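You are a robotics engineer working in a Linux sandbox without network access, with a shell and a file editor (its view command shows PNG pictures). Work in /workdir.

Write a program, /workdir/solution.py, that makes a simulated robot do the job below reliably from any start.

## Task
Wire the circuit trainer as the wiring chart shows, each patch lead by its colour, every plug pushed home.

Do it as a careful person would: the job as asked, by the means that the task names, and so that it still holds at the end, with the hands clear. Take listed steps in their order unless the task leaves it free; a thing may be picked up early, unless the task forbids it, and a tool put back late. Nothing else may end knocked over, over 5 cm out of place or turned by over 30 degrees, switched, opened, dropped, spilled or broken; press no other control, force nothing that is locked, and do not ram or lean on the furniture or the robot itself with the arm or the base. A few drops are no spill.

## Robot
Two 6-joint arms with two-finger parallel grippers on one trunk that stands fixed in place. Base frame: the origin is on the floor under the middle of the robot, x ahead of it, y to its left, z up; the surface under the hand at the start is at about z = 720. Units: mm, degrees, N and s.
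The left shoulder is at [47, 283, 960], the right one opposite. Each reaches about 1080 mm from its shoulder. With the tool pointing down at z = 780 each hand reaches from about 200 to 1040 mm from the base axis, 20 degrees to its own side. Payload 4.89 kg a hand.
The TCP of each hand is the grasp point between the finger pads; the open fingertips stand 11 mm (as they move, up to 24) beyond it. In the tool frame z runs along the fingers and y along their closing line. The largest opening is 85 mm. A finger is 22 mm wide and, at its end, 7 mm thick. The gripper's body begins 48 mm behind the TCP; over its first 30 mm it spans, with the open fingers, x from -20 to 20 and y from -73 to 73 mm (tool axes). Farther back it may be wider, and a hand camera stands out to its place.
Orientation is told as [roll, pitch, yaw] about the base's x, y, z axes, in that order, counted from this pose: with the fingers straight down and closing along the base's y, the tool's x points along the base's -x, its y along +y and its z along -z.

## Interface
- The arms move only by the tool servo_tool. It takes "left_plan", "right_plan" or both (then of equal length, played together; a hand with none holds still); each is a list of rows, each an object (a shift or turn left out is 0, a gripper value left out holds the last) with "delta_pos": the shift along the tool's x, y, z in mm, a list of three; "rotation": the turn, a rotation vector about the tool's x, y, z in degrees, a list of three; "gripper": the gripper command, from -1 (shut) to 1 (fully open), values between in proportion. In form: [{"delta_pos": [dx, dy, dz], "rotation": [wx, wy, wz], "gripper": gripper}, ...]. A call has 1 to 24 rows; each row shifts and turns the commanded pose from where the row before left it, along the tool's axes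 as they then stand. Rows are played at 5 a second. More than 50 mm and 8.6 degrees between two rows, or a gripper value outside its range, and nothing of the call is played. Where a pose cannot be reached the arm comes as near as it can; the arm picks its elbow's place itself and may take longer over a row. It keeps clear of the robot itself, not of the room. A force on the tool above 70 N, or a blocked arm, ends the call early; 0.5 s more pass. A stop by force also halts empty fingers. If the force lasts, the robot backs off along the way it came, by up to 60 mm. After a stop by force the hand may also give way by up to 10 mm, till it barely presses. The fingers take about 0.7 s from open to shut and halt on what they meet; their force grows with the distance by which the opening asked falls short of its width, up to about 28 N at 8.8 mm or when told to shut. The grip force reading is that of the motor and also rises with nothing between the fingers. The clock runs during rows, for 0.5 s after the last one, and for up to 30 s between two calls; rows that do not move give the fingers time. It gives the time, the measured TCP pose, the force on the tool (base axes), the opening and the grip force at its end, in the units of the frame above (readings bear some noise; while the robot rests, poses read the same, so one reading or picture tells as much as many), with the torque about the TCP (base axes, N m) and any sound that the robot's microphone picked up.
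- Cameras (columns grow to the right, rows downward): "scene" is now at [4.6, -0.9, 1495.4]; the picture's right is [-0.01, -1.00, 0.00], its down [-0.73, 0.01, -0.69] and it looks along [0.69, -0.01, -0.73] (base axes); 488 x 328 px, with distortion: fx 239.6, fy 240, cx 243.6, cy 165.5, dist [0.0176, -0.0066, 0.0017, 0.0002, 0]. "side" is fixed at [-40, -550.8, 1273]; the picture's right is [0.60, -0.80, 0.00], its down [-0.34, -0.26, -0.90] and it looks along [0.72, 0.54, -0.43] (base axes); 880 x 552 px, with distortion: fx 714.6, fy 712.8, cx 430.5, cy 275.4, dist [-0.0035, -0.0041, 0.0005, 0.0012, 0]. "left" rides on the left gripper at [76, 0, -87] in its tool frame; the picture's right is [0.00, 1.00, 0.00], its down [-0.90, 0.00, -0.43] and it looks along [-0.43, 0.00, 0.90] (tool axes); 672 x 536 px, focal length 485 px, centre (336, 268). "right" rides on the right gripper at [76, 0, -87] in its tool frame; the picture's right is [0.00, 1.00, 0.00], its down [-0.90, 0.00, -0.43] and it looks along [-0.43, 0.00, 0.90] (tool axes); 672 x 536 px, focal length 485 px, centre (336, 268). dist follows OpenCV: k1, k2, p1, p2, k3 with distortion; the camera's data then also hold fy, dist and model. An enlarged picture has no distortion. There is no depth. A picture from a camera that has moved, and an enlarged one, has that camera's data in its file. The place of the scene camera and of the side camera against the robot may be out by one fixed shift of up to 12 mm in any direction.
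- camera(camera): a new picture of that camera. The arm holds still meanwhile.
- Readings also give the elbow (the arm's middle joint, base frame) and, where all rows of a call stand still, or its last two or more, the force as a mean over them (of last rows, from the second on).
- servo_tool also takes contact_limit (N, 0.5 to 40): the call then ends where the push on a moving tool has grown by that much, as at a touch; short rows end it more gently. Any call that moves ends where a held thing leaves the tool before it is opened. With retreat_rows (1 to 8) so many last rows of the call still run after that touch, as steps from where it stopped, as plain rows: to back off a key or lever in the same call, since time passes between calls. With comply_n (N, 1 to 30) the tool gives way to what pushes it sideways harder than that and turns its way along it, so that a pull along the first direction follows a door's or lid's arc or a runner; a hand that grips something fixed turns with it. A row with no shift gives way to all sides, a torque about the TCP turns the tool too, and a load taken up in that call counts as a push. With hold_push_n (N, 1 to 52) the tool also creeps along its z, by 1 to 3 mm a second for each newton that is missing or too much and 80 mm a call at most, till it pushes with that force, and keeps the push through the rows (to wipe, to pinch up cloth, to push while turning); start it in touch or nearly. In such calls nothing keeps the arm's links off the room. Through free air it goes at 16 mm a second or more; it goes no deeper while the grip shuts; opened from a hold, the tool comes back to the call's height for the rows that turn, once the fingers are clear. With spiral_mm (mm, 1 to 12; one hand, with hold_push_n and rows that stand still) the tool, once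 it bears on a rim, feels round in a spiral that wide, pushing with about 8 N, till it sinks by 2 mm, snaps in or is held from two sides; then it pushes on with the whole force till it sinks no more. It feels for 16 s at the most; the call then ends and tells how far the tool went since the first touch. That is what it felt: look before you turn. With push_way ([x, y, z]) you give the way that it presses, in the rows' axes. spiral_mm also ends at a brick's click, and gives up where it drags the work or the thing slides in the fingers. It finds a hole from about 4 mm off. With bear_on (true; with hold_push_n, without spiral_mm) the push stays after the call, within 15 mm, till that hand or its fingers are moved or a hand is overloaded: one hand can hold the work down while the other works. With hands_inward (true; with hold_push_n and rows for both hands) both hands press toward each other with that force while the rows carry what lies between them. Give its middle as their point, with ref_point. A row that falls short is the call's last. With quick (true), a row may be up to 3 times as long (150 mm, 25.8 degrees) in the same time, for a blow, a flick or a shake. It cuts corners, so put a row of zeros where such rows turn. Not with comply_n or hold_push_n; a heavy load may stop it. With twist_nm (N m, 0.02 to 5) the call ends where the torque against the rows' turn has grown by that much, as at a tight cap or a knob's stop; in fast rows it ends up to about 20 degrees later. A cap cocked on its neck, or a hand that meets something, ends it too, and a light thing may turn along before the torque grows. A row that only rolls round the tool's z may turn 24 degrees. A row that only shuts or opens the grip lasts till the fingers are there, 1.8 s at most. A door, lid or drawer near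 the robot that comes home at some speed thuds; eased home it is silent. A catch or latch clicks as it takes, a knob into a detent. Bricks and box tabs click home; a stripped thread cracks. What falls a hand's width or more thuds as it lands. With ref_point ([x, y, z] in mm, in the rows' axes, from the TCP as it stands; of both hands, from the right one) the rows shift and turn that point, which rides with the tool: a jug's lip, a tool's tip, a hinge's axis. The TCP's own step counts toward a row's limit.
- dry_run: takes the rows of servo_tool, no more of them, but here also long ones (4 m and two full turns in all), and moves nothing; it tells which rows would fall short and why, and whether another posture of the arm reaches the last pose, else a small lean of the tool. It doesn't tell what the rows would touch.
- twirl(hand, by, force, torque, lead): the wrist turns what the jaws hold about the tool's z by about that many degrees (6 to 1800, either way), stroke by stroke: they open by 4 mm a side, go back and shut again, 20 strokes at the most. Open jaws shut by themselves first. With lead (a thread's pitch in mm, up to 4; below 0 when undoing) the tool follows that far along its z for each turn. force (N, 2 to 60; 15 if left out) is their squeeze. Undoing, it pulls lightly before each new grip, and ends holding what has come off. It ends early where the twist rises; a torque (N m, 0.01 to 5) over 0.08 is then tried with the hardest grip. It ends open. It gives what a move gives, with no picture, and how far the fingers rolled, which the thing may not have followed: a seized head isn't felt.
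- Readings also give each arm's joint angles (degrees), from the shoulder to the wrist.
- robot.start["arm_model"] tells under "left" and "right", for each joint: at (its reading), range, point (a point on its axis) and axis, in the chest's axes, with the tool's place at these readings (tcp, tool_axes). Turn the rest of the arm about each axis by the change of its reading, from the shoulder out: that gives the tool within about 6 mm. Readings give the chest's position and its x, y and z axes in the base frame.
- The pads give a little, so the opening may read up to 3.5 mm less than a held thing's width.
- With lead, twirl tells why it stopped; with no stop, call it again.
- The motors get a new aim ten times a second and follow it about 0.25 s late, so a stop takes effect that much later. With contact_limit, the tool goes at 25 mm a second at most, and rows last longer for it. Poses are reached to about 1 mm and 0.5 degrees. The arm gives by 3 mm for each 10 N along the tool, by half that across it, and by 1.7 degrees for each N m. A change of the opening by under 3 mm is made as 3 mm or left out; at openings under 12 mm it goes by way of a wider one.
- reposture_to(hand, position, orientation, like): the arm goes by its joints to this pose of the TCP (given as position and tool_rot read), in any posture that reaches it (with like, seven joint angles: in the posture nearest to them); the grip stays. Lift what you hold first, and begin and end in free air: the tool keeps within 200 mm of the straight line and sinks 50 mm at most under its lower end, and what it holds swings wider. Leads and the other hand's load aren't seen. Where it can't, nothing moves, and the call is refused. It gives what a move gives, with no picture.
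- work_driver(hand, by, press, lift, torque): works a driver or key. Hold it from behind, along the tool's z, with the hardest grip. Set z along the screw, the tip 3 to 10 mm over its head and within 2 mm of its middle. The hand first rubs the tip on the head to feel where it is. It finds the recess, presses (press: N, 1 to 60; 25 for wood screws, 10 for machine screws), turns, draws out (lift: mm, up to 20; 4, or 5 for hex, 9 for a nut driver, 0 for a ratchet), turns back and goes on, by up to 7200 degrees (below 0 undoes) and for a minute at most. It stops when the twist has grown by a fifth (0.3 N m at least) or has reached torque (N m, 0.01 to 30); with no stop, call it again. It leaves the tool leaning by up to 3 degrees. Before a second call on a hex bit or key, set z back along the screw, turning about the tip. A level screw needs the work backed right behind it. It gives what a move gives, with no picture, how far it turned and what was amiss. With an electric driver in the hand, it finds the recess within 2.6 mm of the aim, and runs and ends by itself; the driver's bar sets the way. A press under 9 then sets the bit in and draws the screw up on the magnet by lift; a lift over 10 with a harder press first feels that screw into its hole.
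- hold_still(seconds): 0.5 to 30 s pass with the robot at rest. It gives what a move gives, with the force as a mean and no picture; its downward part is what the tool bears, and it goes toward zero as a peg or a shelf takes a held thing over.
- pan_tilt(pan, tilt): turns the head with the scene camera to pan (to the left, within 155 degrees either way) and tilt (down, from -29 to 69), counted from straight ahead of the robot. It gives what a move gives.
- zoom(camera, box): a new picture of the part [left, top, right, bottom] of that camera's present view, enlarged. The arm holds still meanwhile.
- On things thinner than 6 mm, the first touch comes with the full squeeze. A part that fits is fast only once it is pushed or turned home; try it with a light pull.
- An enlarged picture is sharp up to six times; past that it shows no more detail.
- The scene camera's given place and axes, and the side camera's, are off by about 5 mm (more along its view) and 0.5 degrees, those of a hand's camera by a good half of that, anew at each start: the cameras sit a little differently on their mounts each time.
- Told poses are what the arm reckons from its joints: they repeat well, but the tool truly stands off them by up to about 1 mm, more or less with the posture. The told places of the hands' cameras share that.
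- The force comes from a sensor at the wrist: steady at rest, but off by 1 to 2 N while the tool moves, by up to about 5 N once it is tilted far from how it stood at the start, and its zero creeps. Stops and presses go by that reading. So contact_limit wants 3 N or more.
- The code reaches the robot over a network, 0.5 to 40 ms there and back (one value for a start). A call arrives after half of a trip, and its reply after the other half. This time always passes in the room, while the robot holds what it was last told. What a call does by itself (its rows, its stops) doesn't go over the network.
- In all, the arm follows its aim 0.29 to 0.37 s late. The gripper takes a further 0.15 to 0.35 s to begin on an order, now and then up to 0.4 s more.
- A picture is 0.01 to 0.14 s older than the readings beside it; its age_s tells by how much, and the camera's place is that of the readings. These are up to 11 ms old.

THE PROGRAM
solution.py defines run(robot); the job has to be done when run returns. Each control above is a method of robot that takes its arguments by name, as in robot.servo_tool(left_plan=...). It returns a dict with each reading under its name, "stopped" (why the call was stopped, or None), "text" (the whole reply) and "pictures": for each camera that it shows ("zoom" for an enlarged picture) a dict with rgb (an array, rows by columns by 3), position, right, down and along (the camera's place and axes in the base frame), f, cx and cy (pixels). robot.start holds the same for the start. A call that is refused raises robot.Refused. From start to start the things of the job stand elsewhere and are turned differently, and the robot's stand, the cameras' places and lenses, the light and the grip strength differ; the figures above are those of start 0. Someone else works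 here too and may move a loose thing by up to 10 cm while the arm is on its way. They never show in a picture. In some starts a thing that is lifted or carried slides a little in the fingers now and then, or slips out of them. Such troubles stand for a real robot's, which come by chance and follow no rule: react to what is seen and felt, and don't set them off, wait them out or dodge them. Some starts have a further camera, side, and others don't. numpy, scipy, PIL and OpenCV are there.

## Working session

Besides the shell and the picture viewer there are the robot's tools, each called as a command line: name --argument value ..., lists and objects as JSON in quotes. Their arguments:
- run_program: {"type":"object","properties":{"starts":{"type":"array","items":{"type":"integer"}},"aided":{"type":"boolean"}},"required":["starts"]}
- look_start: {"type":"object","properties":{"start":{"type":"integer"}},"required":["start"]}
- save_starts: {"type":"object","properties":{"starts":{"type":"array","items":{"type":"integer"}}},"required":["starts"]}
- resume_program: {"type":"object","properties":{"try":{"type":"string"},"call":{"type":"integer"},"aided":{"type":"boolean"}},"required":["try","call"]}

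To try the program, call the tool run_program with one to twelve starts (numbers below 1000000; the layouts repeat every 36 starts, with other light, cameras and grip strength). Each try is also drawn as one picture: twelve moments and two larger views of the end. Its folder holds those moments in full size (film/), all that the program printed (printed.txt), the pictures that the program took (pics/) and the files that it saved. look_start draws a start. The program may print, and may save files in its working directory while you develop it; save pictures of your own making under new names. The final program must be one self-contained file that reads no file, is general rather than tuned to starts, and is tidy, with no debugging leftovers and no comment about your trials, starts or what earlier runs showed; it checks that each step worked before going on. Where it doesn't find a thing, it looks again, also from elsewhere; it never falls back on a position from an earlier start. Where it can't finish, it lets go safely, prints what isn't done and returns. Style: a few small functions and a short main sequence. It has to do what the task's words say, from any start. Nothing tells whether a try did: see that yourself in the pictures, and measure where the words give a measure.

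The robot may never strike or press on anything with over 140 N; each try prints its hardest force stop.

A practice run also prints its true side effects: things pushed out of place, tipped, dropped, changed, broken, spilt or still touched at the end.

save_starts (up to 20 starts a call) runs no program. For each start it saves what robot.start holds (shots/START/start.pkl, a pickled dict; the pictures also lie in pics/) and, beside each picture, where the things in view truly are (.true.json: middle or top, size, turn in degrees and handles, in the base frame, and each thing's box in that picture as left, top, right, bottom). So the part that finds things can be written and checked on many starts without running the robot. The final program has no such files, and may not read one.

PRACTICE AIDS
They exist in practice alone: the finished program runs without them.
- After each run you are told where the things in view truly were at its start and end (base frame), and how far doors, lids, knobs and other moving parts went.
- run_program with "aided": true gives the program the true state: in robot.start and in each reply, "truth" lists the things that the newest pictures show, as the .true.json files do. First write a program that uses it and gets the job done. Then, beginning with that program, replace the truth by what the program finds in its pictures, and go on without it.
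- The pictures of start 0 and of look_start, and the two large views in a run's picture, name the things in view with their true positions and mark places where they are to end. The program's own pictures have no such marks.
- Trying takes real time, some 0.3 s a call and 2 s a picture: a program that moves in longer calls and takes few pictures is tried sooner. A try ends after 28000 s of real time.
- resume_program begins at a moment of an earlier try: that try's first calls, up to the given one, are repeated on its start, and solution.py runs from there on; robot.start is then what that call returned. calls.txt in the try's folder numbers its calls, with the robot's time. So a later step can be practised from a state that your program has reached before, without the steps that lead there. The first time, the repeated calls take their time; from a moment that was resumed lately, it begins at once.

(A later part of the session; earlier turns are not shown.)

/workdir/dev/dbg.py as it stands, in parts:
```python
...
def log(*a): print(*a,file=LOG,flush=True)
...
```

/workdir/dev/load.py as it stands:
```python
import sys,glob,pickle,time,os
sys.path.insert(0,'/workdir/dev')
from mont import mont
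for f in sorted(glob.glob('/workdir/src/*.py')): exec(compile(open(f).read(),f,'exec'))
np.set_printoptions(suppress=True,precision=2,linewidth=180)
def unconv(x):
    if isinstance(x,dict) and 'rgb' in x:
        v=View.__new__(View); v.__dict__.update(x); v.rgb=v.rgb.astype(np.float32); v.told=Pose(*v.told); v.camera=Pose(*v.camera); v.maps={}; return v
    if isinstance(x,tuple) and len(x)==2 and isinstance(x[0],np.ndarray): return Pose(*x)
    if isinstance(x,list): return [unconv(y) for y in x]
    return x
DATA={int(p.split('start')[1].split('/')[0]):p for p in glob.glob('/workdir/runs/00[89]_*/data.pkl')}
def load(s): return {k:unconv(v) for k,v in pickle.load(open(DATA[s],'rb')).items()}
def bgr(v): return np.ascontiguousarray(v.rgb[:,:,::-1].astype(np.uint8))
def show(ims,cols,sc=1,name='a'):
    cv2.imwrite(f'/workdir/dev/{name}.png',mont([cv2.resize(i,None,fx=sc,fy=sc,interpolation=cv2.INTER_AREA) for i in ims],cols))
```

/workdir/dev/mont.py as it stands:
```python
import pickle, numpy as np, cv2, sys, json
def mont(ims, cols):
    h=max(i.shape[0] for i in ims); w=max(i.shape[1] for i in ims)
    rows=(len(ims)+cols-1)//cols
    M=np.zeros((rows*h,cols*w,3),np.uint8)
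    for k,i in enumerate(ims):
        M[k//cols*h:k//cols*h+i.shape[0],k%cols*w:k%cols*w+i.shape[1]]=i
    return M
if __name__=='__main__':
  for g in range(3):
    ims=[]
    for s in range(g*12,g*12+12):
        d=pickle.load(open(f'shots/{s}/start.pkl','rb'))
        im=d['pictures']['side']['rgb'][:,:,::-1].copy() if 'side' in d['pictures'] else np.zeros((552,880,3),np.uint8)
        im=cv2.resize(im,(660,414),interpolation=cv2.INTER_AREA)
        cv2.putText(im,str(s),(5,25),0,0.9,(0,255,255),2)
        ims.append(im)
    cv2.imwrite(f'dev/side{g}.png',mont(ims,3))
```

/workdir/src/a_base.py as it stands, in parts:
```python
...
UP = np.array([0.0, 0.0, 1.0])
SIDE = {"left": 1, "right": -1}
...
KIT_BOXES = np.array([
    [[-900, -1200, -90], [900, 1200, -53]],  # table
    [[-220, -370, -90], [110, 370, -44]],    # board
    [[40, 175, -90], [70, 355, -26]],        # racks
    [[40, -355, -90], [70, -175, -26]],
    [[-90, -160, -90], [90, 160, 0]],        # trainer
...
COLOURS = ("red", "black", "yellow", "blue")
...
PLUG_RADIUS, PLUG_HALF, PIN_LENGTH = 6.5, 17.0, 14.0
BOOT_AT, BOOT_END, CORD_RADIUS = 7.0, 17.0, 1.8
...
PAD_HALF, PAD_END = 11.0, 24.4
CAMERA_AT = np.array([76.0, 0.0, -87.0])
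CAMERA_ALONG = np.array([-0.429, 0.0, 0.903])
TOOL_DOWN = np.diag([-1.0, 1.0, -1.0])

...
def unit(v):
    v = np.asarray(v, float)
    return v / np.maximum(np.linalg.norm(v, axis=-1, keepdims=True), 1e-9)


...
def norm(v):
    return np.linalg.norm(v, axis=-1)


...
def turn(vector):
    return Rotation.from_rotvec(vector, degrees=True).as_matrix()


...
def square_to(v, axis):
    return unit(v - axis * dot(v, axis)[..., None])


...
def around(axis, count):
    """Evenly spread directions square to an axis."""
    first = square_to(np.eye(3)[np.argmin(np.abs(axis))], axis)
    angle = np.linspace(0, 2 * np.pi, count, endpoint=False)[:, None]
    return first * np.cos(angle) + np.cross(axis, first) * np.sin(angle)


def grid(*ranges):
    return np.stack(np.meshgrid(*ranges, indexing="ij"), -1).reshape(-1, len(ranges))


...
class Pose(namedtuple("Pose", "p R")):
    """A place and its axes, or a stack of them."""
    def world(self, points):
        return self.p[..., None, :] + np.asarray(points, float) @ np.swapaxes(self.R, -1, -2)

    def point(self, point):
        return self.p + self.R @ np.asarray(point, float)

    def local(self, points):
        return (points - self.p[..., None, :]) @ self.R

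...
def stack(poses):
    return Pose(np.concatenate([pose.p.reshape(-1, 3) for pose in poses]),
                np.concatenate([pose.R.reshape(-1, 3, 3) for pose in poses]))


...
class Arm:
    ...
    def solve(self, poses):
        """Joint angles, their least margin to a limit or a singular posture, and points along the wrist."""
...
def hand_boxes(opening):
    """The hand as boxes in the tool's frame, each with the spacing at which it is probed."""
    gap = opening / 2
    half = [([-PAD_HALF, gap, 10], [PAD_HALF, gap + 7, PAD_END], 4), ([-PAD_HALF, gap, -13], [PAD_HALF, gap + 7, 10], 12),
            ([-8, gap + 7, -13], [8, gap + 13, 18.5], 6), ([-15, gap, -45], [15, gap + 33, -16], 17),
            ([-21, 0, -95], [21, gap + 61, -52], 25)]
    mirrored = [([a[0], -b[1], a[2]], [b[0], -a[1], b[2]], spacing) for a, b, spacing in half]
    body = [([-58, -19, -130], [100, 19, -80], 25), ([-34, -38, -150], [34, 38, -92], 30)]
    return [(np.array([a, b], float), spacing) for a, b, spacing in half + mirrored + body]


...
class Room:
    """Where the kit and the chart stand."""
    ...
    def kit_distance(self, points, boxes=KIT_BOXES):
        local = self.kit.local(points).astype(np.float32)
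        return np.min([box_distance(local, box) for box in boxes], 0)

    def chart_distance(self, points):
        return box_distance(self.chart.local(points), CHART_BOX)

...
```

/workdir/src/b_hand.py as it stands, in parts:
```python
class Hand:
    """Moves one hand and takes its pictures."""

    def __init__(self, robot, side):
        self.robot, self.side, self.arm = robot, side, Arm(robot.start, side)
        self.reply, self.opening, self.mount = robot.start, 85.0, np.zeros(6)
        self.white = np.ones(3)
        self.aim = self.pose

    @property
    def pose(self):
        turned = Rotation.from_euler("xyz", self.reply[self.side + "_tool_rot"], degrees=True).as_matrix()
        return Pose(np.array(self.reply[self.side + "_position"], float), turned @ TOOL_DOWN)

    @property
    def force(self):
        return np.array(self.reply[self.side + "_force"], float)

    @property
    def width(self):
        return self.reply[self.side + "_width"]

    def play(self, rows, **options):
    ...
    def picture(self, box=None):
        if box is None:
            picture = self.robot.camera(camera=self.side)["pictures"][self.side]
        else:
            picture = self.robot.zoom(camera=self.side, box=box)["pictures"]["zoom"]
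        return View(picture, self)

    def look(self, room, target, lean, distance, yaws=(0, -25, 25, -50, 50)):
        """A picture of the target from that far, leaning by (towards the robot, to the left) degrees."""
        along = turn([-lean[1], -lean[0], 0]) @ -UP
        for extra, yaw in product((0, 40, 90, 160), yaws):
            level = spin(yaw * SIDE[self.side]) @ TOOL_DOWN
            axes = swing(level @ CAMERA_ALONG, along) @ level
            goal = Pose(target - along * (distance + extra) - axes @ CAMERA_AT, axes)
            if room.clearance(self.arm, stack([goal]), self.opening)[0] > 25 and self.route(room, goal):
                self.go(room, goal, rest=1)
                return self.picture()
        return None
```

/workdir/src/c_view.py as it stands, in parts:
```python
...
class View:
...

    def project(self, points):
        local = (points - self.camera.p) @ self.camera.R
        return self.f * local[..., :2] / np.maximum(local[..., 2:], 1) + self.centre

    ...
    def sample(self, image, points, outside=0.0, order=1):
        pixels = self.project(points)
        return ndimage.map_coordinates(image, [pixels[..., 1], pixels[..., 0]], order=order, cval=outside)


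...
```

View /workdir/dev/a.png

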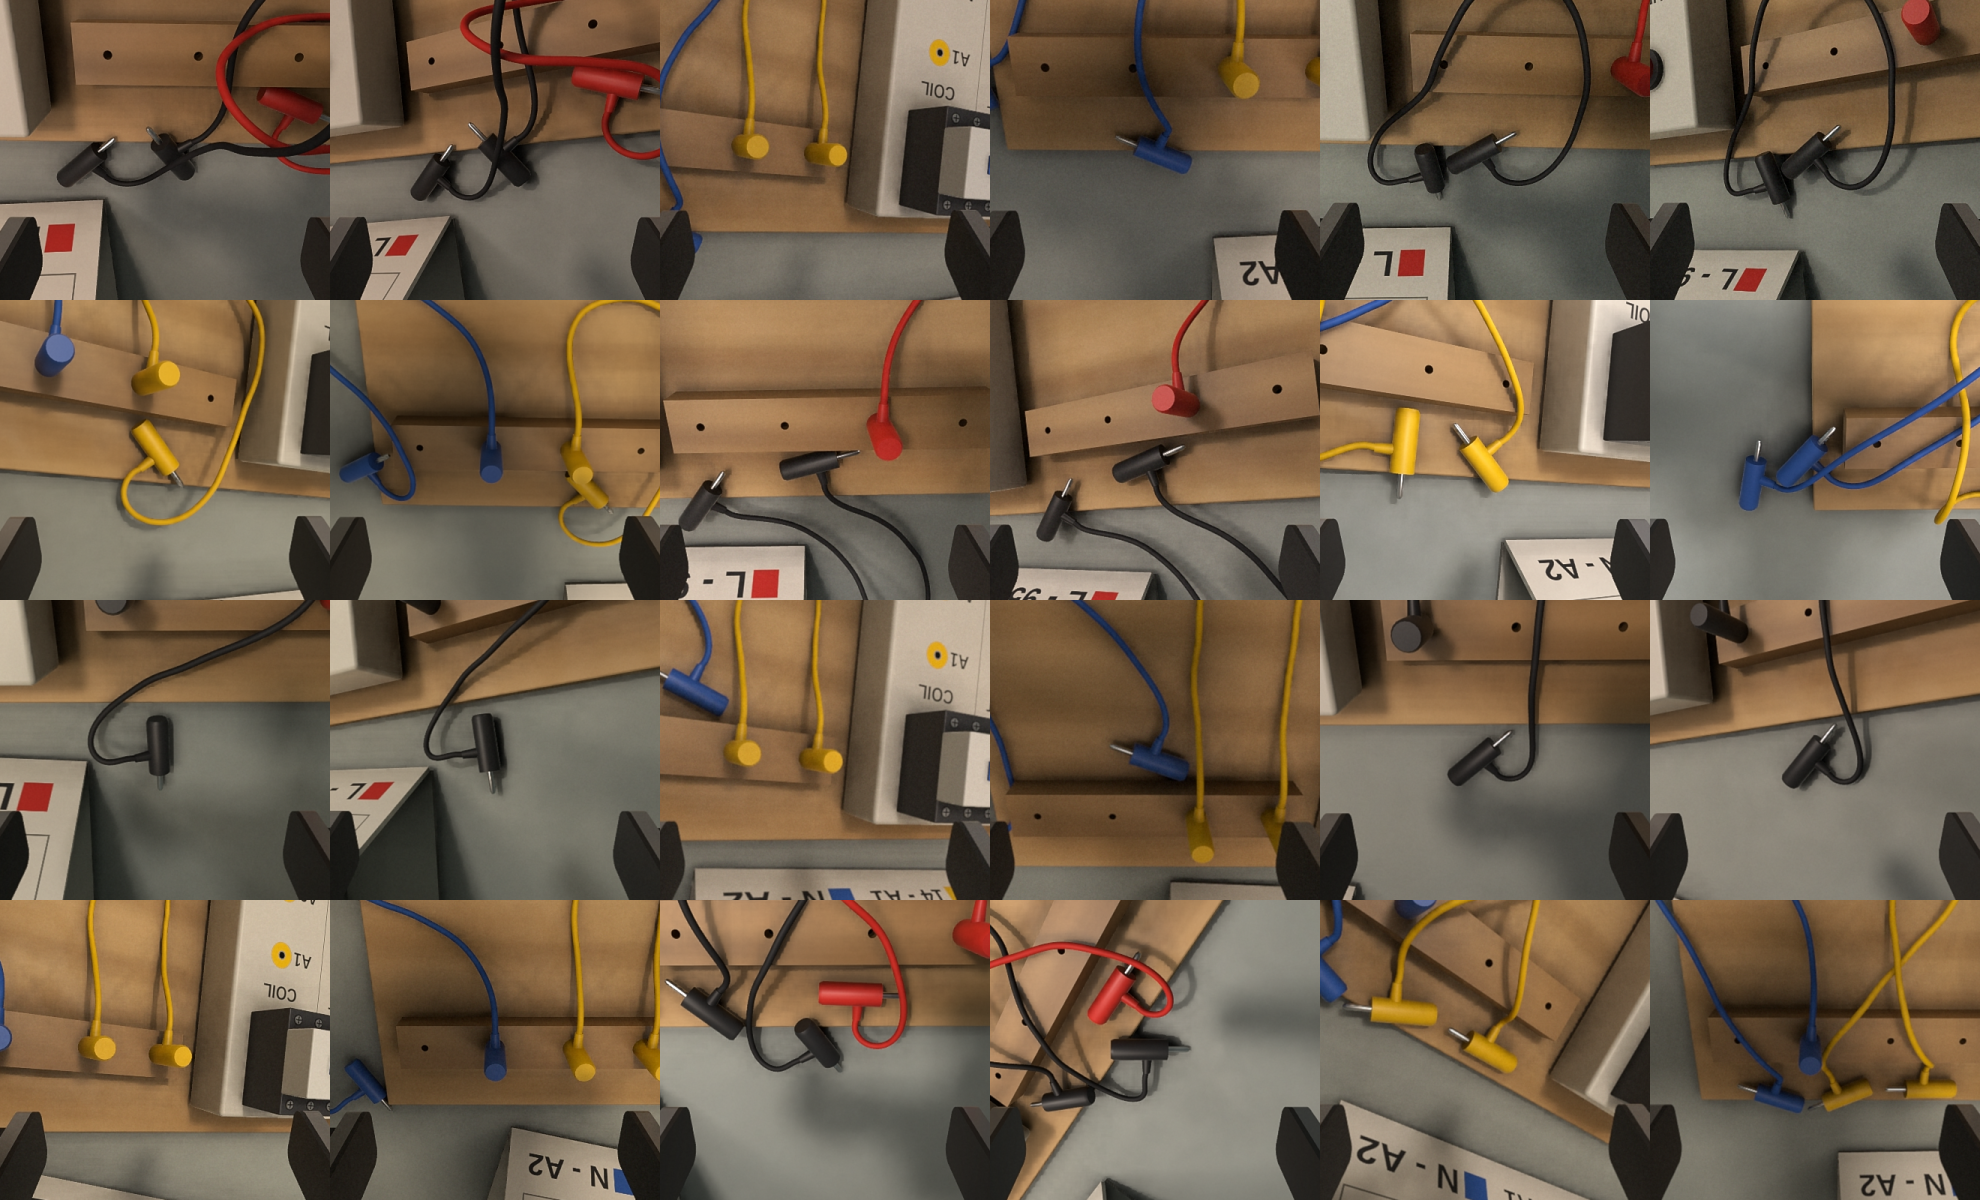

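```bash
cd /workdir; python3 - <<'E'
import re
p='src/a_base.py'; s=open(p).read()
s=s.replace('''CAMERA_AT = np.array([76.0, 0.0, -87.0])
CAMERA_ALONG = np.array([-0.429, 0.0, 0.903])
''','''CAMERA_AT = np.array([76.0, 0.0, -87.0])
CAMERA_AXES = np.array([[0.0, -0.9033, -0.429], [1.0, 0.0, 0.0], [0.0, -0.429, 0.9033]])
''')
s=s.replace('''    gap = opening / 2
    half = [([-PAD_HALF, gap, 10], [PAD_HALF, gap + 7, PAD_END], 4), ([-PAD_HALF, gap, -13], [PAD_HALF, gap + 7, 10], 12),
            ([-8, gap + 7, -13], [8, gap + 13, 18.5], 6), ([-15, gap, -45], [15, gap + 33, -16], 17),
            ([-21, 0, -95], [21, gap + 61, -52], 25)]
''','''    gap = opening / 2
    end = PAD_END - 57 + np.sqrt(57 ** 2 - (gap - 6.5) ** 2)
    half = [([-PAD_HALF, gap, end - 14], [PAD_HALF, gap + 7, end], 4),
            ([-PAD_HALF, gap, end - 38], [PAD_HALF, gap + 7, end - 14], 12),
            ([-8, gap + 7, end - 38], [8, gap + 13, end - 6], 6),
            ([-15, gap, end - 70], [15, gap + 33, end - 40], 17),
            ([-21, 0, -95], [21, 64 + gap / 3, -52], 25)]
''')
open(p,'w').write(s)
p='src/b_hand.py'; s=open(p).read()
s=s.replace('level @ CAMERA_ALONG','level @ CAMERA_AXES[:, 2]')
open(p,'w').write(s)
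p='src/c_view.py'; s=open(p).read()
s=s.replace('''    def project(self, points):''','''    @property
    def tool(self):
        axes = self.told.R @ CAMERA_AXES.T
        return Pose(self.told.p - axes @ CAMERA_AT, axes)

    def project(self, points):''')
open(p,'w').write(s)
E
cat > src/d_plug.py <<'E'

# ---------------------------------------------------------------- finding plugs and cords

Plug = namedtuple("Plug", "centre pin boot score")


def tint(view, colour):
    """A picture that is high where a lead's colour is."""
    if ("tint", colour) not in view.maps:
        r, g, b = np.moveaxis(cv2.GaussianBlur(view.rgb, (0, 0), 0.7) / view.white.astype(np.float32), -1, 0)
        level = np.maximum(np.maximum(r, g), b) + 12
        view.maps["tint", colour] = {
            "red": lambda: np.minimum(r - 2 * g + b, r - g) / level / 0.6,
            "blue": lambda: (b - np.maximum(r, g)) / level / 0.42,
            "yellow": lambda: np.minimum(2 * g - r - b, r - b - np.maximum(g - r, 0) * 3) / level / 0.5,
            "black": lambda: -np.log(level - 6) / 0.9}[colour]()
    return view.maps["tint", colour]


def likeness(view, colour, scale):
    """0 to 1: how surely each pixel belongs to a lead of that colour."""
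    if ("likeness", colour) not in view.maps:
        amount = tint(view, colour)
        if colour == "black":
            disc = cv2.getStructuringElement(cv2.MORPH_ELLIPSE, (int(30 * scale) | 1,) * 2)
            darker = amount - cv2.morphologyEx(cv2.blur(amount, (3, 3)), cv2.MORPH_OPEN, disc)
            r, g, b = np.moveaxis(cv2.GaussianBlur(view.rgb, (0, 0), 1.0) / view.white.astype(np.float32), -1, 0)
            coloured = np.abs(r - b) / (np.maximum(r, b) + 15)
            amount = darker * np.clip((0.42 - coloured) / 0.2, 0, 1)
        view.maps["likeness", colour] = np.clip((amount - 0.3) / 0.35, 0, 1).astype(np.float32)
    return view.maps["likeness", colour]


def free_depth(view, room):
    """How deep each pixel sees before it meets the kit; 0 where fingers or the trainer's devices are."""
    if "depth" not in view.maps:
        height, width = view.rgb.shape[:2]
        pixels = grid(np.arange(0.5, height, 2), np.arange(0.5, width, 2))[:, ::-1]
        rays = np.c_[(pixels - view.centre) / view.f, np.ones(len(pixels))] @ view.camera.R.T @ room.kit.R
        origin, inverse = room.kit.local(view.camera.p[None])[0], (1 / (rays.T + 1e-9)).astype(np.float32)
        depth = np.full(len(pixels), 2000.0, np.float32)
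        for index, box in enumerate(KIT_BOXES):
            a, b = (box - origin).astype(np.float32)[:, :, None] * inverse
            enter, leave = np.minimum(a, b).max(0), np.maximum(a, b).min(0)
            depth = np.where((enter < leave) & (enter > 0), np.minimum(depth, enter if index < 5 else 0), depth)
        depth = cv2.resize(depth.reshape(height // 2, -1), (width, height), interpolation=cv2.INTER_NEAREST)
        for box, _ in hand_boxes(view.opening)[:4] + hand_boxes(view.opening)[5:9]:
            corners = view.project(view.tool.world(grid(*(box + [[-1.5], [1.5]]).T)))
            cv2.fillConvexPoly(depth, cv2.convexHull(np.clip(corners, -5000, 5000).astype(np.int32)), 0)
        view.maps["depth"] = depth
    return view.maps["depth"]


def visible(view, room, points):
    return view.sample(free_depth(view, room), points, order=0) > view.f / view.scale(points) - 1.5


def outline(view, centre, axis):
    """Points on the outline of a plug's body as this camera sees it, and the outward direction at each."""
    sight = centre - view.camera.p
    depth = square_to(sight, axis)
    across, lean = np.cross(axis, depth), PLUG_RADIUS / max(sight @ depth, 2 * PLUG_RADIUS)
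    points, outward = [], []
    for sign in (1, -1):
        rim = sign * across * np.sqrt(1 - lean ** 2) - depth * lean
        along = np.linspace(1.5 - PLUG_HALF, PLUG_HALF - 1.5, 14)[:, None]
        points.append(centre + along * axis + PLUG_RADIUS * rim)
        outward.append(np.tile(rim, (14, 1)))
        end = centre + sign * PLUG_HALF * axis
        shows = (end - view.camera.p) @ axis * sign < 0
        angle = np.radians(np.linspace(-60, 60, 9))[:, None]
        rims = np.sin(angle) * across + np.cos(angle) * depth * (1 if shows else -1)
        points.append(end + PLUG_RADIUS * rims)
        normals = np.cross(np.cross(axis, rims), points[-1] - view.camera.p)
        outward.append(unit(normals) * np.sign(normals @ axis * sign)[:, None])
    return np.concatenate(points), np.concatenate(outward)


def edge_offsets(view, image, points, outward, span):
    """How far out from each point the picture's value falls most steeply, and by how much it falls."""
    step = 0.5 / view.scale(points.mean(0))
    offsets = np.arange(-span - 3 * step, span + 3.5 * step, step)
    profile = view.sample(image, points[:, None] + outward[:, None] * offsets[:, None], np.nan)
    fall, offsets = np.nan_to_num(profile[:, :-6] - profile[:, 6:]), offsets[3:-3]
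    best = np.argmax(fall * (1 - 0.5 * (offsets / span) ** 2), 1)
    strength = fall[np.arange(len(best)), best]
    near = np.abs(np.arange(len(offsets)) - best[:, None]) <= 4
    peak = np.maximum(fall - strength[:, None] / 2, 0) * near + 1e-9
    return peak @ offsets / peak.sum(1), strength


def fit_body(views, room, colour, centre, axis, spans=(5, 4, 3, 2, 1.5)):
    """Fits the body's outline to the edges in all views; gives the centre, the axis and the share that fits."""
    for span in spans:
        rows, gaps, weights = [], [], []
        for view in views:
            points, outward = outline(view, centre, axis)
            gap, strength = edge_offsets(view, tint(view, colour), points, outward, span)
            seen = visible(view, room, points + 1.5 * outward) | visible(view, room, points + 3 * UP)
            rows.append(np.c_[outward, np.cross(points - centre, outward) / PLUG_HALF][seen])
            gaps.append(gap[seen])
            weights.append(np.clip(strength[seen] / 0.3, 0, 1))
        rows, gaps, weights, change = np.concatenate(rows), np.concatenate(gaps), np.concatenate(weights), np.zeros(6)
        for tolerance in (span, span / 2, span / 3, span / 4):
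            trust = weights / (1 + ((gaps - rows @ change) / tolerance) ** 2) ** 2
            change = np.linalg.solve(rows.T @ (rows * trust[:, None]) + 0.2 * np.eye(6), rows.T @ (trust * gaps))
        centre, axis = centre + change[:3], turn(np.degrees(change[3:] / PLUG_HALF)) @ axis
    return centre, axis, np.sum(weights * (np.abs(gaps - rows @ change) < 0.7)) / max(len(gaps), 70)


def votes(views, room, images, points):
    """The mean of the pictures over the views that see each point, and how many those are."""
    seen = np.array([visible(view, room, points) for view in views])
    values = np.array([view.sample(image, points) for view, image in zip(views, images)])
    return (values * seen).sum(0) / np.maximum(seen.sum(0), 1), seen.sum(0)


def pin_evidence(views, room, centre, axis):
    """How clearly a thin pin stands out beyond the body in that direction."""
    found, line = [], centre + np.outer(PLUG_HALF + np.arange(2, PIN_LENGTH - 1.5), axis)
    for view in views:
        across = unit(np.cross(axis, centre - view.camera.p))
        strip = line[:, None] + np.outer(np.arange(-3.2, 3.3, 0.4), across)
        rgb = np.log(np.stack([view.sample(view.rgb[..., c], strip, 100) for c in range(3)], -1) + 15)
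        seen = visible(view, room, line) & ~behind_body(view, centre, axis, line)
        if seen.sum() >= 4:
            profile = np.median(rgb[seen], 0)
            inner = profile[5:12, None]
            found.append(np.minimum(norm(inner - profile[:2]).min(1), norm(inner - profile[-2:]).min(1)).max())
    return np.mean(np.minimum(found, 0.8)) / 0.8 if found else 0.3


def behind_body(view, centre, axis, points):
    """Which points fall on the body in this picture."""
    body = cv2.convexHull(view.project(outline(view, centre, axis)[0]).astype(np.float32))
    margin = 0.8 * view.scale(centre)
    inside = [cv2.pointPolygonTest(body, (float(u), float(v)), True) > -margin for u, v in view.project(points).reshape(-1, 2)]
    return np.reshape(inside, points.shape[:-1])


def boot_evidence(views, room, colour, centre, axis):
    """The likeliest direction of the boot if the pin points that way, and how well it shows."""
    ways = around(axis, 48)
    points = centre + BOOT_AT * axis + ways[:, None] * np.arange(8.5, BOOT_END + 1, 1.5)[:, None]
    total, count = 0.0, 0.0
    for view in views:
        seen = visible(view, room, points) & ~behind_body(view, centre, axis, points)
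        image = likeness(view, colour, view.scale(centre))
        total, count = total + (view.sample(image, points) * seen).sum(1), count + seen.sum(1)
    score = (total + 1.0) / (count + 3.0) * (room.kit_distance(points[:, -1]) > -0.5)
    score = ndimage.gaussian_filter1d(score, 0.8, mode="wrap")
    return ways[np.argmax(score)], score.max()


def orient(views, room, colour, centre, axis, score):
    """Tells the pin's end from the top by the pin and by where the boot sits."""
    choices = []
    for pin in (axis, -axis):
        boot, boot_score = boot_evidence(views, room, colour, centre, pin)
        buried = room.kit_distance(centre[None] + (PLUG_HALF + 9) * pin)[0] < -1.5
        evidence = boot_score + pin_evidence(views, room, centre, pin) - 2 * buried + 6 * (pin[2] < -0.9)
        choices.append((evidence, Plug(centre, pin, boot, score)))
    choices.sort(key=lambda choice: -choice[0])
    print('   orient %.2f %.2f' % (choices[0][0], choices[1][0]), end='')
    return choices[0][1]


def plug_points(plug):
    """Points along the body's axis."""
    return plug.centre + np.outer(np.linspace(-11, 11, 6), plug.pin)


def find_plugs(views, room, colour, middle, reach):
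    """The plugs of one colour that the views show within reach of a place, best first."""
    span, ways = np.arange(-reach, reach, 3.5), unit(grid(*[np.arange(-3, 4)] * 2, np.arange(4)))
    ways = np.unique(ways[norm(ways) > 0].round(3), axis=0)
    points = grid(middle[0] + span, middle[1] + span, room.kit.p[2] + np.arange(-46.5, 30, 3.5))
    cores = []
    for view in views:
        scale = view.scale(middle)
        disc = cv2.getStructuringElement(cv2.MORPH_ELLIPSE, (int(6 * scale) | 1,) * 2)
        cores.append(cv2.erode(cv2.GaussianBlur(likeness(view, colour, scale), (0, 0), 1.2 * scale), disc))
    points = points[np.sum([view.sample(core, points, order=0) > 0.3 for view, core in zip(views, cores)], 0) >= 2]
    points = points[(room.kit_distance(points) > 4) & (room.chart_distance(points) > 3)]
    vote, count = votes(views, room, cores, points)
    vote *= np.minimum(count, 3) / 3
    fits = []
    for _ in range(10):
        if not len(vote) or vote.max() < 0.25:
            break
        seed = points[np.argmax(vote)]
        vote[norm(points - seed) < 11] = 0
        centres = seed + ways[:, None] * np.arange(-12, 13, 3)[:, None]
        lines = centres[:, :, None] + ways[:, None, None] * np.linspace(-13, 13, 7)[:, None]
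        filled = (votes(views, room, cores, lines)[0] * (room.kit_distance(lines.reshape(-1, 3)) > 3).reshape(lines.shape[:-1])).mean(2)
        way, shift = np.unravel_index(np.argmax(filled), filled.shape)
        centre, axis, share = fit_body(views, room, colour, centres[way, shift], ways[way])
        body = plug_points(Plug(centre, axis, None, 0))
        if room.kit_distance(body).min() > 3.5:
            fits.append(Plug(centre, axis, None, share * np.sqrt(votes(views, room, cores, body)[0].mean())))
    plugs = []
    for fit in sorted(fits, key=lambda fit: -fit.score):
        if fit.score > 0.15 and all(cKDTree(plug_points(plug)).query(plug_points(fit))[0].min() > 9 for plug in plugs):
            plugs.append(orient(views, room, colour, fit.centre, fit.pin, fit.score))
    return plugs

E
cat > dev/ev_plug.py <<'E'
exec(open('/workdir/dev/load.py').read())
kind=sys.argv[1]; starts=eval(sys.argv[2]) if len(sys.argv)>2 else sorted(DATA)
P=print
import io
def print(*a,**k): buf.append(a[0])
def draw(v,plugs):
    im=bgr(v)
    for p in plugs:
        for q in v.project(outline(v,p.centre,p.pin)[0]): cv2.circle(im,tuple(q.round().astype(int)),1,(0,255,0),-1)
        for a,b,c in ((p.centre+17*p.pin,p.centre+31*p.pin,(255,0,255)),(p.centre+7*p.pin+7*p.boot,p.centre+7*p.pin+17*p.boot,(255,255,0))):
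            cv2.line(im,*[tuple(v.project(x).round().astype(int)) for x in (a,b)],c,1)
    return im
bad=[];n=0;errs=[];good=[];false=[];marg=[]
for s in starts:
    D=load(s)
    for col in COLOURS:
        side='left' if col in('red','black') else 'right'
        room=Room(D['kit',side],D['chartpose'])
        T=[t for t in D['truth'] if t['name']==col+' patch plug']
        views=[v for v in (D['close',col] if kind=='close' else D['wide',side]) if v]
        mid=np.array(T[0]['centre']) if kind=='close' else room.kit.point([40,290*SIDE[side],-40])
        buf=[];t0=time.time(); plugs=find_plugs(views,room,col,mid,60 if kind=='close' else 210); dt=time.time()-t0
        used=set()
        for k,t in enumerate(T):
            d=[norm(p.centre+7*p.pin-t['centre']) for p in plugs]
            i=int(np.argmin(d)) if d else -1
            if i>=0 and d[i]<20: used.add(i)
            if k and kind=='close': continue
            if i<0 or d[i]>2.5:
                P(s,col,'BAD',t['centre'],t['tilt'],np.round(d,1),[round(p.score,2) for p in plugs],buf)
                c=views[0].project(np.array(t['centre'])).astype(int)
                for v in views[:3]:
                    c=np.clip(v.project(np.array(t['centre'])).astype(int),80,[592,456]); bad.append(draw(v,plugs)[c[1]-80:c[1]+80,c[0]-80:c[0]+80])
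            else:
                errs.append(d[i]); good.append(plugs[i].score); a=buf[i].split(); marg.append(float(a[1])-float(a[2]))
        false+=[(s,col,round(float(p.score),2)) for i,p in enumerate(plugs) if i not in used]
P('n',len(errs),'err',np.percentile(errs,[50,90,100]),'score',np.sort(good)[:8],np.median(good),'margin',np.sort(marg)[:8],'false',false,'dt',dt)
if bad: show(bad[:36],9,1.3)
E
python3 dev/ev_plug.py close; python3 dev/ev_plug.py wide
```

```text
12 black BAD [778.0, 282.0, 736.0] 95 [41.  30.7] [np.float64(0.69), np.float64(0.36)] ['   orient 1.38 0.87', '   orient 1.59 1.11']
35 black BAD [842.0, 316.0, 730.0] 69 [ 2.6 73.  34.3] [np.float64(0.7), np.float64(0.63), np.float64(0.18)] ['   orient 1.23 0.71', '   orient 1.68 1.19', '   orient 0.66 0.56']
n 54 err [1.18 1.92 2.38] score [0.43 0.49 0.57 0.61 0.61 0.62 0.63 0.69] 0.816113084979113 margin [0.44 0.51 0.73 0.74 0.8  0.84 0.84 0.85] false [(1, 'yellow', 0.19), (5, 'yellow', 0.18), (12, 'black', 0.36), (13, 'black', 0.3), (13, 'yellow', 0.16), (17, 'black', 0.4), (19, 'yellow', 0.28), (22, 'black', 0.56), (22, 'black', 0.29), (23, 'black', 0.29), (25, 'red', 0.29), (25, 'black', 0.18), (25, 'yellow', 0.19), (25, 'blue', 0.21), (30, 'yellow', 0.19), (35, 'black', 0.18), (35, 'yellow', 0.23)] dt 0.5974557399749756
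0 yellow BAD [752.0, -237.0, 735.0] 90 [52.4  2.9] [np.float64(0.89), np.float64(0.8)] ['   orient 1.47 0.43', '   orient 1.71 0.40']
0 blue BAD [769.0, -349.0, 735.0] 90 [111.9   2.6] [np.float64(0.95), np.float64(0.84)] ['   orient 1.09 0.44', '   orient 1.86 0.34']
1 black BAD [682.0, 241.0, 735.0] 111 [ 50.8   2.6 183.   59.5] [np.float64(0.65), np.float64(0.61), np.float64(0.36), np.float64(0.24)] ['   orient 1.91 0.27', '   orient 1.62 0.94', '   orient 0.40 0.37', '   orient 0.98 0.57']
1 yellow BAD [619.0, -225.0, 757.0] 0 [46.3  2.9] [np.float64(0.82), np.float64(0.75)] ['   orient 5.03 0.66', '   orient 4.99 0.68']
5 yellow BAD [800.0, -204.0, 735.0] 90 [37.6  5.1] [np.float64(0.74), np.float64(0.74)] ['   orient 1.24 0.72', '   orient 1.49 0.97']
8 blue BAD [750.0, -297.0, 735.0] 90 [100.5   3.2] [np.float64(0.94), np.float64(0.83)] ['   orient 1.65 0.56', '   orient 1.69 0.38']
13 red BAD [738.0, 333.0, 726.0] 90 [108.3   3.1] [np.float64(0.87), np.float64(0.83)] ['   orient 1.69 0.40', '   orient 1.41 0.55']
13 black BAD [829.0, 196.0, 726.0] 90 [81.7] [np.float64(0.54)] ['   orient 1.52 0.43']
13 black BAD [757.0, 163.0, 736.0] 90 [6.7] [np.float64(0.54)] ['   orient 1.52 0.43']
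13 yellow BAD [751.0, -310.0, 735.0] 90 [73.1  3. ] [np.float64(0.91), np.float64(0.83)] ['   orient 0.94 0.48', '   orient 1.54 0.36']
17 yellow BAD [806.0, -165.0, 738.0] 74 [42.7  8.5 79.2] [np.float64(0.95), np.float64(0.68), np.float64(0.43)] ['   orient 5.06 0.97', '   orient 0.85 0.40', '   orient 1.02 0.86']
19 black BAD [806.0, 239.0, 726.0] 90 [59.3 19.6 73.5] [np.float64(0.8), np.float64(0.44), np.float64(0.31)] ['   orient 1.84 0.85', '   orient 1.27 -0.87', '   orient 4.92 0.46']
19 yellow BAD [773.0, -195.0, 735.0] 90 [43.3  2.6] [np.float64(0.96), np.float64(0.84)] ['   orient 1.83 0.33', '   orient 1.11 0.38']
22 yellow BAD [714.0, -309.0, 740.0] 103 [78.9  4.2] [np.float64(0.84), np.float64(0.8)] ['   orient 5.06 0.70', '   orient 1.85 0.24']
23 black BAD [644.0, 250.0, 735.0] 90 [ 2.7 75.1] [np.float64(0.63), np.float64(0.62)] ['   orient 1.44 0.36', '   orient 1.88 0.77']
25 blue BAD [640.0, -319.0, 735.0] 90 [131.4   2.8] [np.float64(0.88), np.float64(0.83)] ['   orient 1.90 0.33', '   orient 1.50 0.61']
30 black BAD [650.0, 142.0, 728.0] 83 [ 89.8 107.8  72.1] [np.float64(0.69), np.float64(0.29), np.float64(0.23)] ['   orient 1.41 0.52', '   orient 5.03 0.82', '   orient 0.87 -1.15']
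35 black BAD [842.0, 316.0, 730.0] 69 [ 2.6 73. ] [np.float64(0.75), np.float64(0.73)] ['   orient 1.41 0.54', '   orient 1.65 0.85']
35 yellow BAD [814.0, -164.0, 735.0] 90 [ 3.5 65.8] [np.float64(0.81), np.float64(0.37)] ['   orient 1.85 0.27', '   orient 0.76 -0.88']
35 yellow BAD [822.0, -220.0, 735.0] 90 [57.5 17.5] [np.float64(0.81), np.float64(0.37)] ['   orient 1.85 0.27', '   orient 0.76 -0.88']
n 92 err [1.38 2.05 2.49] score [0.55 0.55 0.56 0.57 0.58 0.59 0.59 0.61] 0.8264492595576849 margin [0.22 0.36 0.38 0.46 0.52 0.56 0.57 0.59] false [(0, 'black', 0.36), (1, 'black', 0.36), (1, 'black', 0.24), (5, 'blue', 0.49), (8, 'black', 0.26), (12, 'red', 0.43), (12, 'blue', 0.71), (13, 'blue', 0.37), (17, 'yellow', 0.43), (17, 'blue', 0.41), (19, 'red', 0.41), (19, 'black', 0.31), (19, 'blue', 0.53), (22, 'black', 0.56), (22, 'blue', 0.42), (23, 'red', 0.36), (23, 'yellow', 0.25), (25, 'black', 0.36), (30, 'red', 0.47), (30, 'black', 0.29), (30, 'black', 0.23), (32, 'black', 0.39), (32, 'blue', 0.45), (35, 'red', 0.35), (35, 'blue', 0.58)] dt 0.18169498443603516
```

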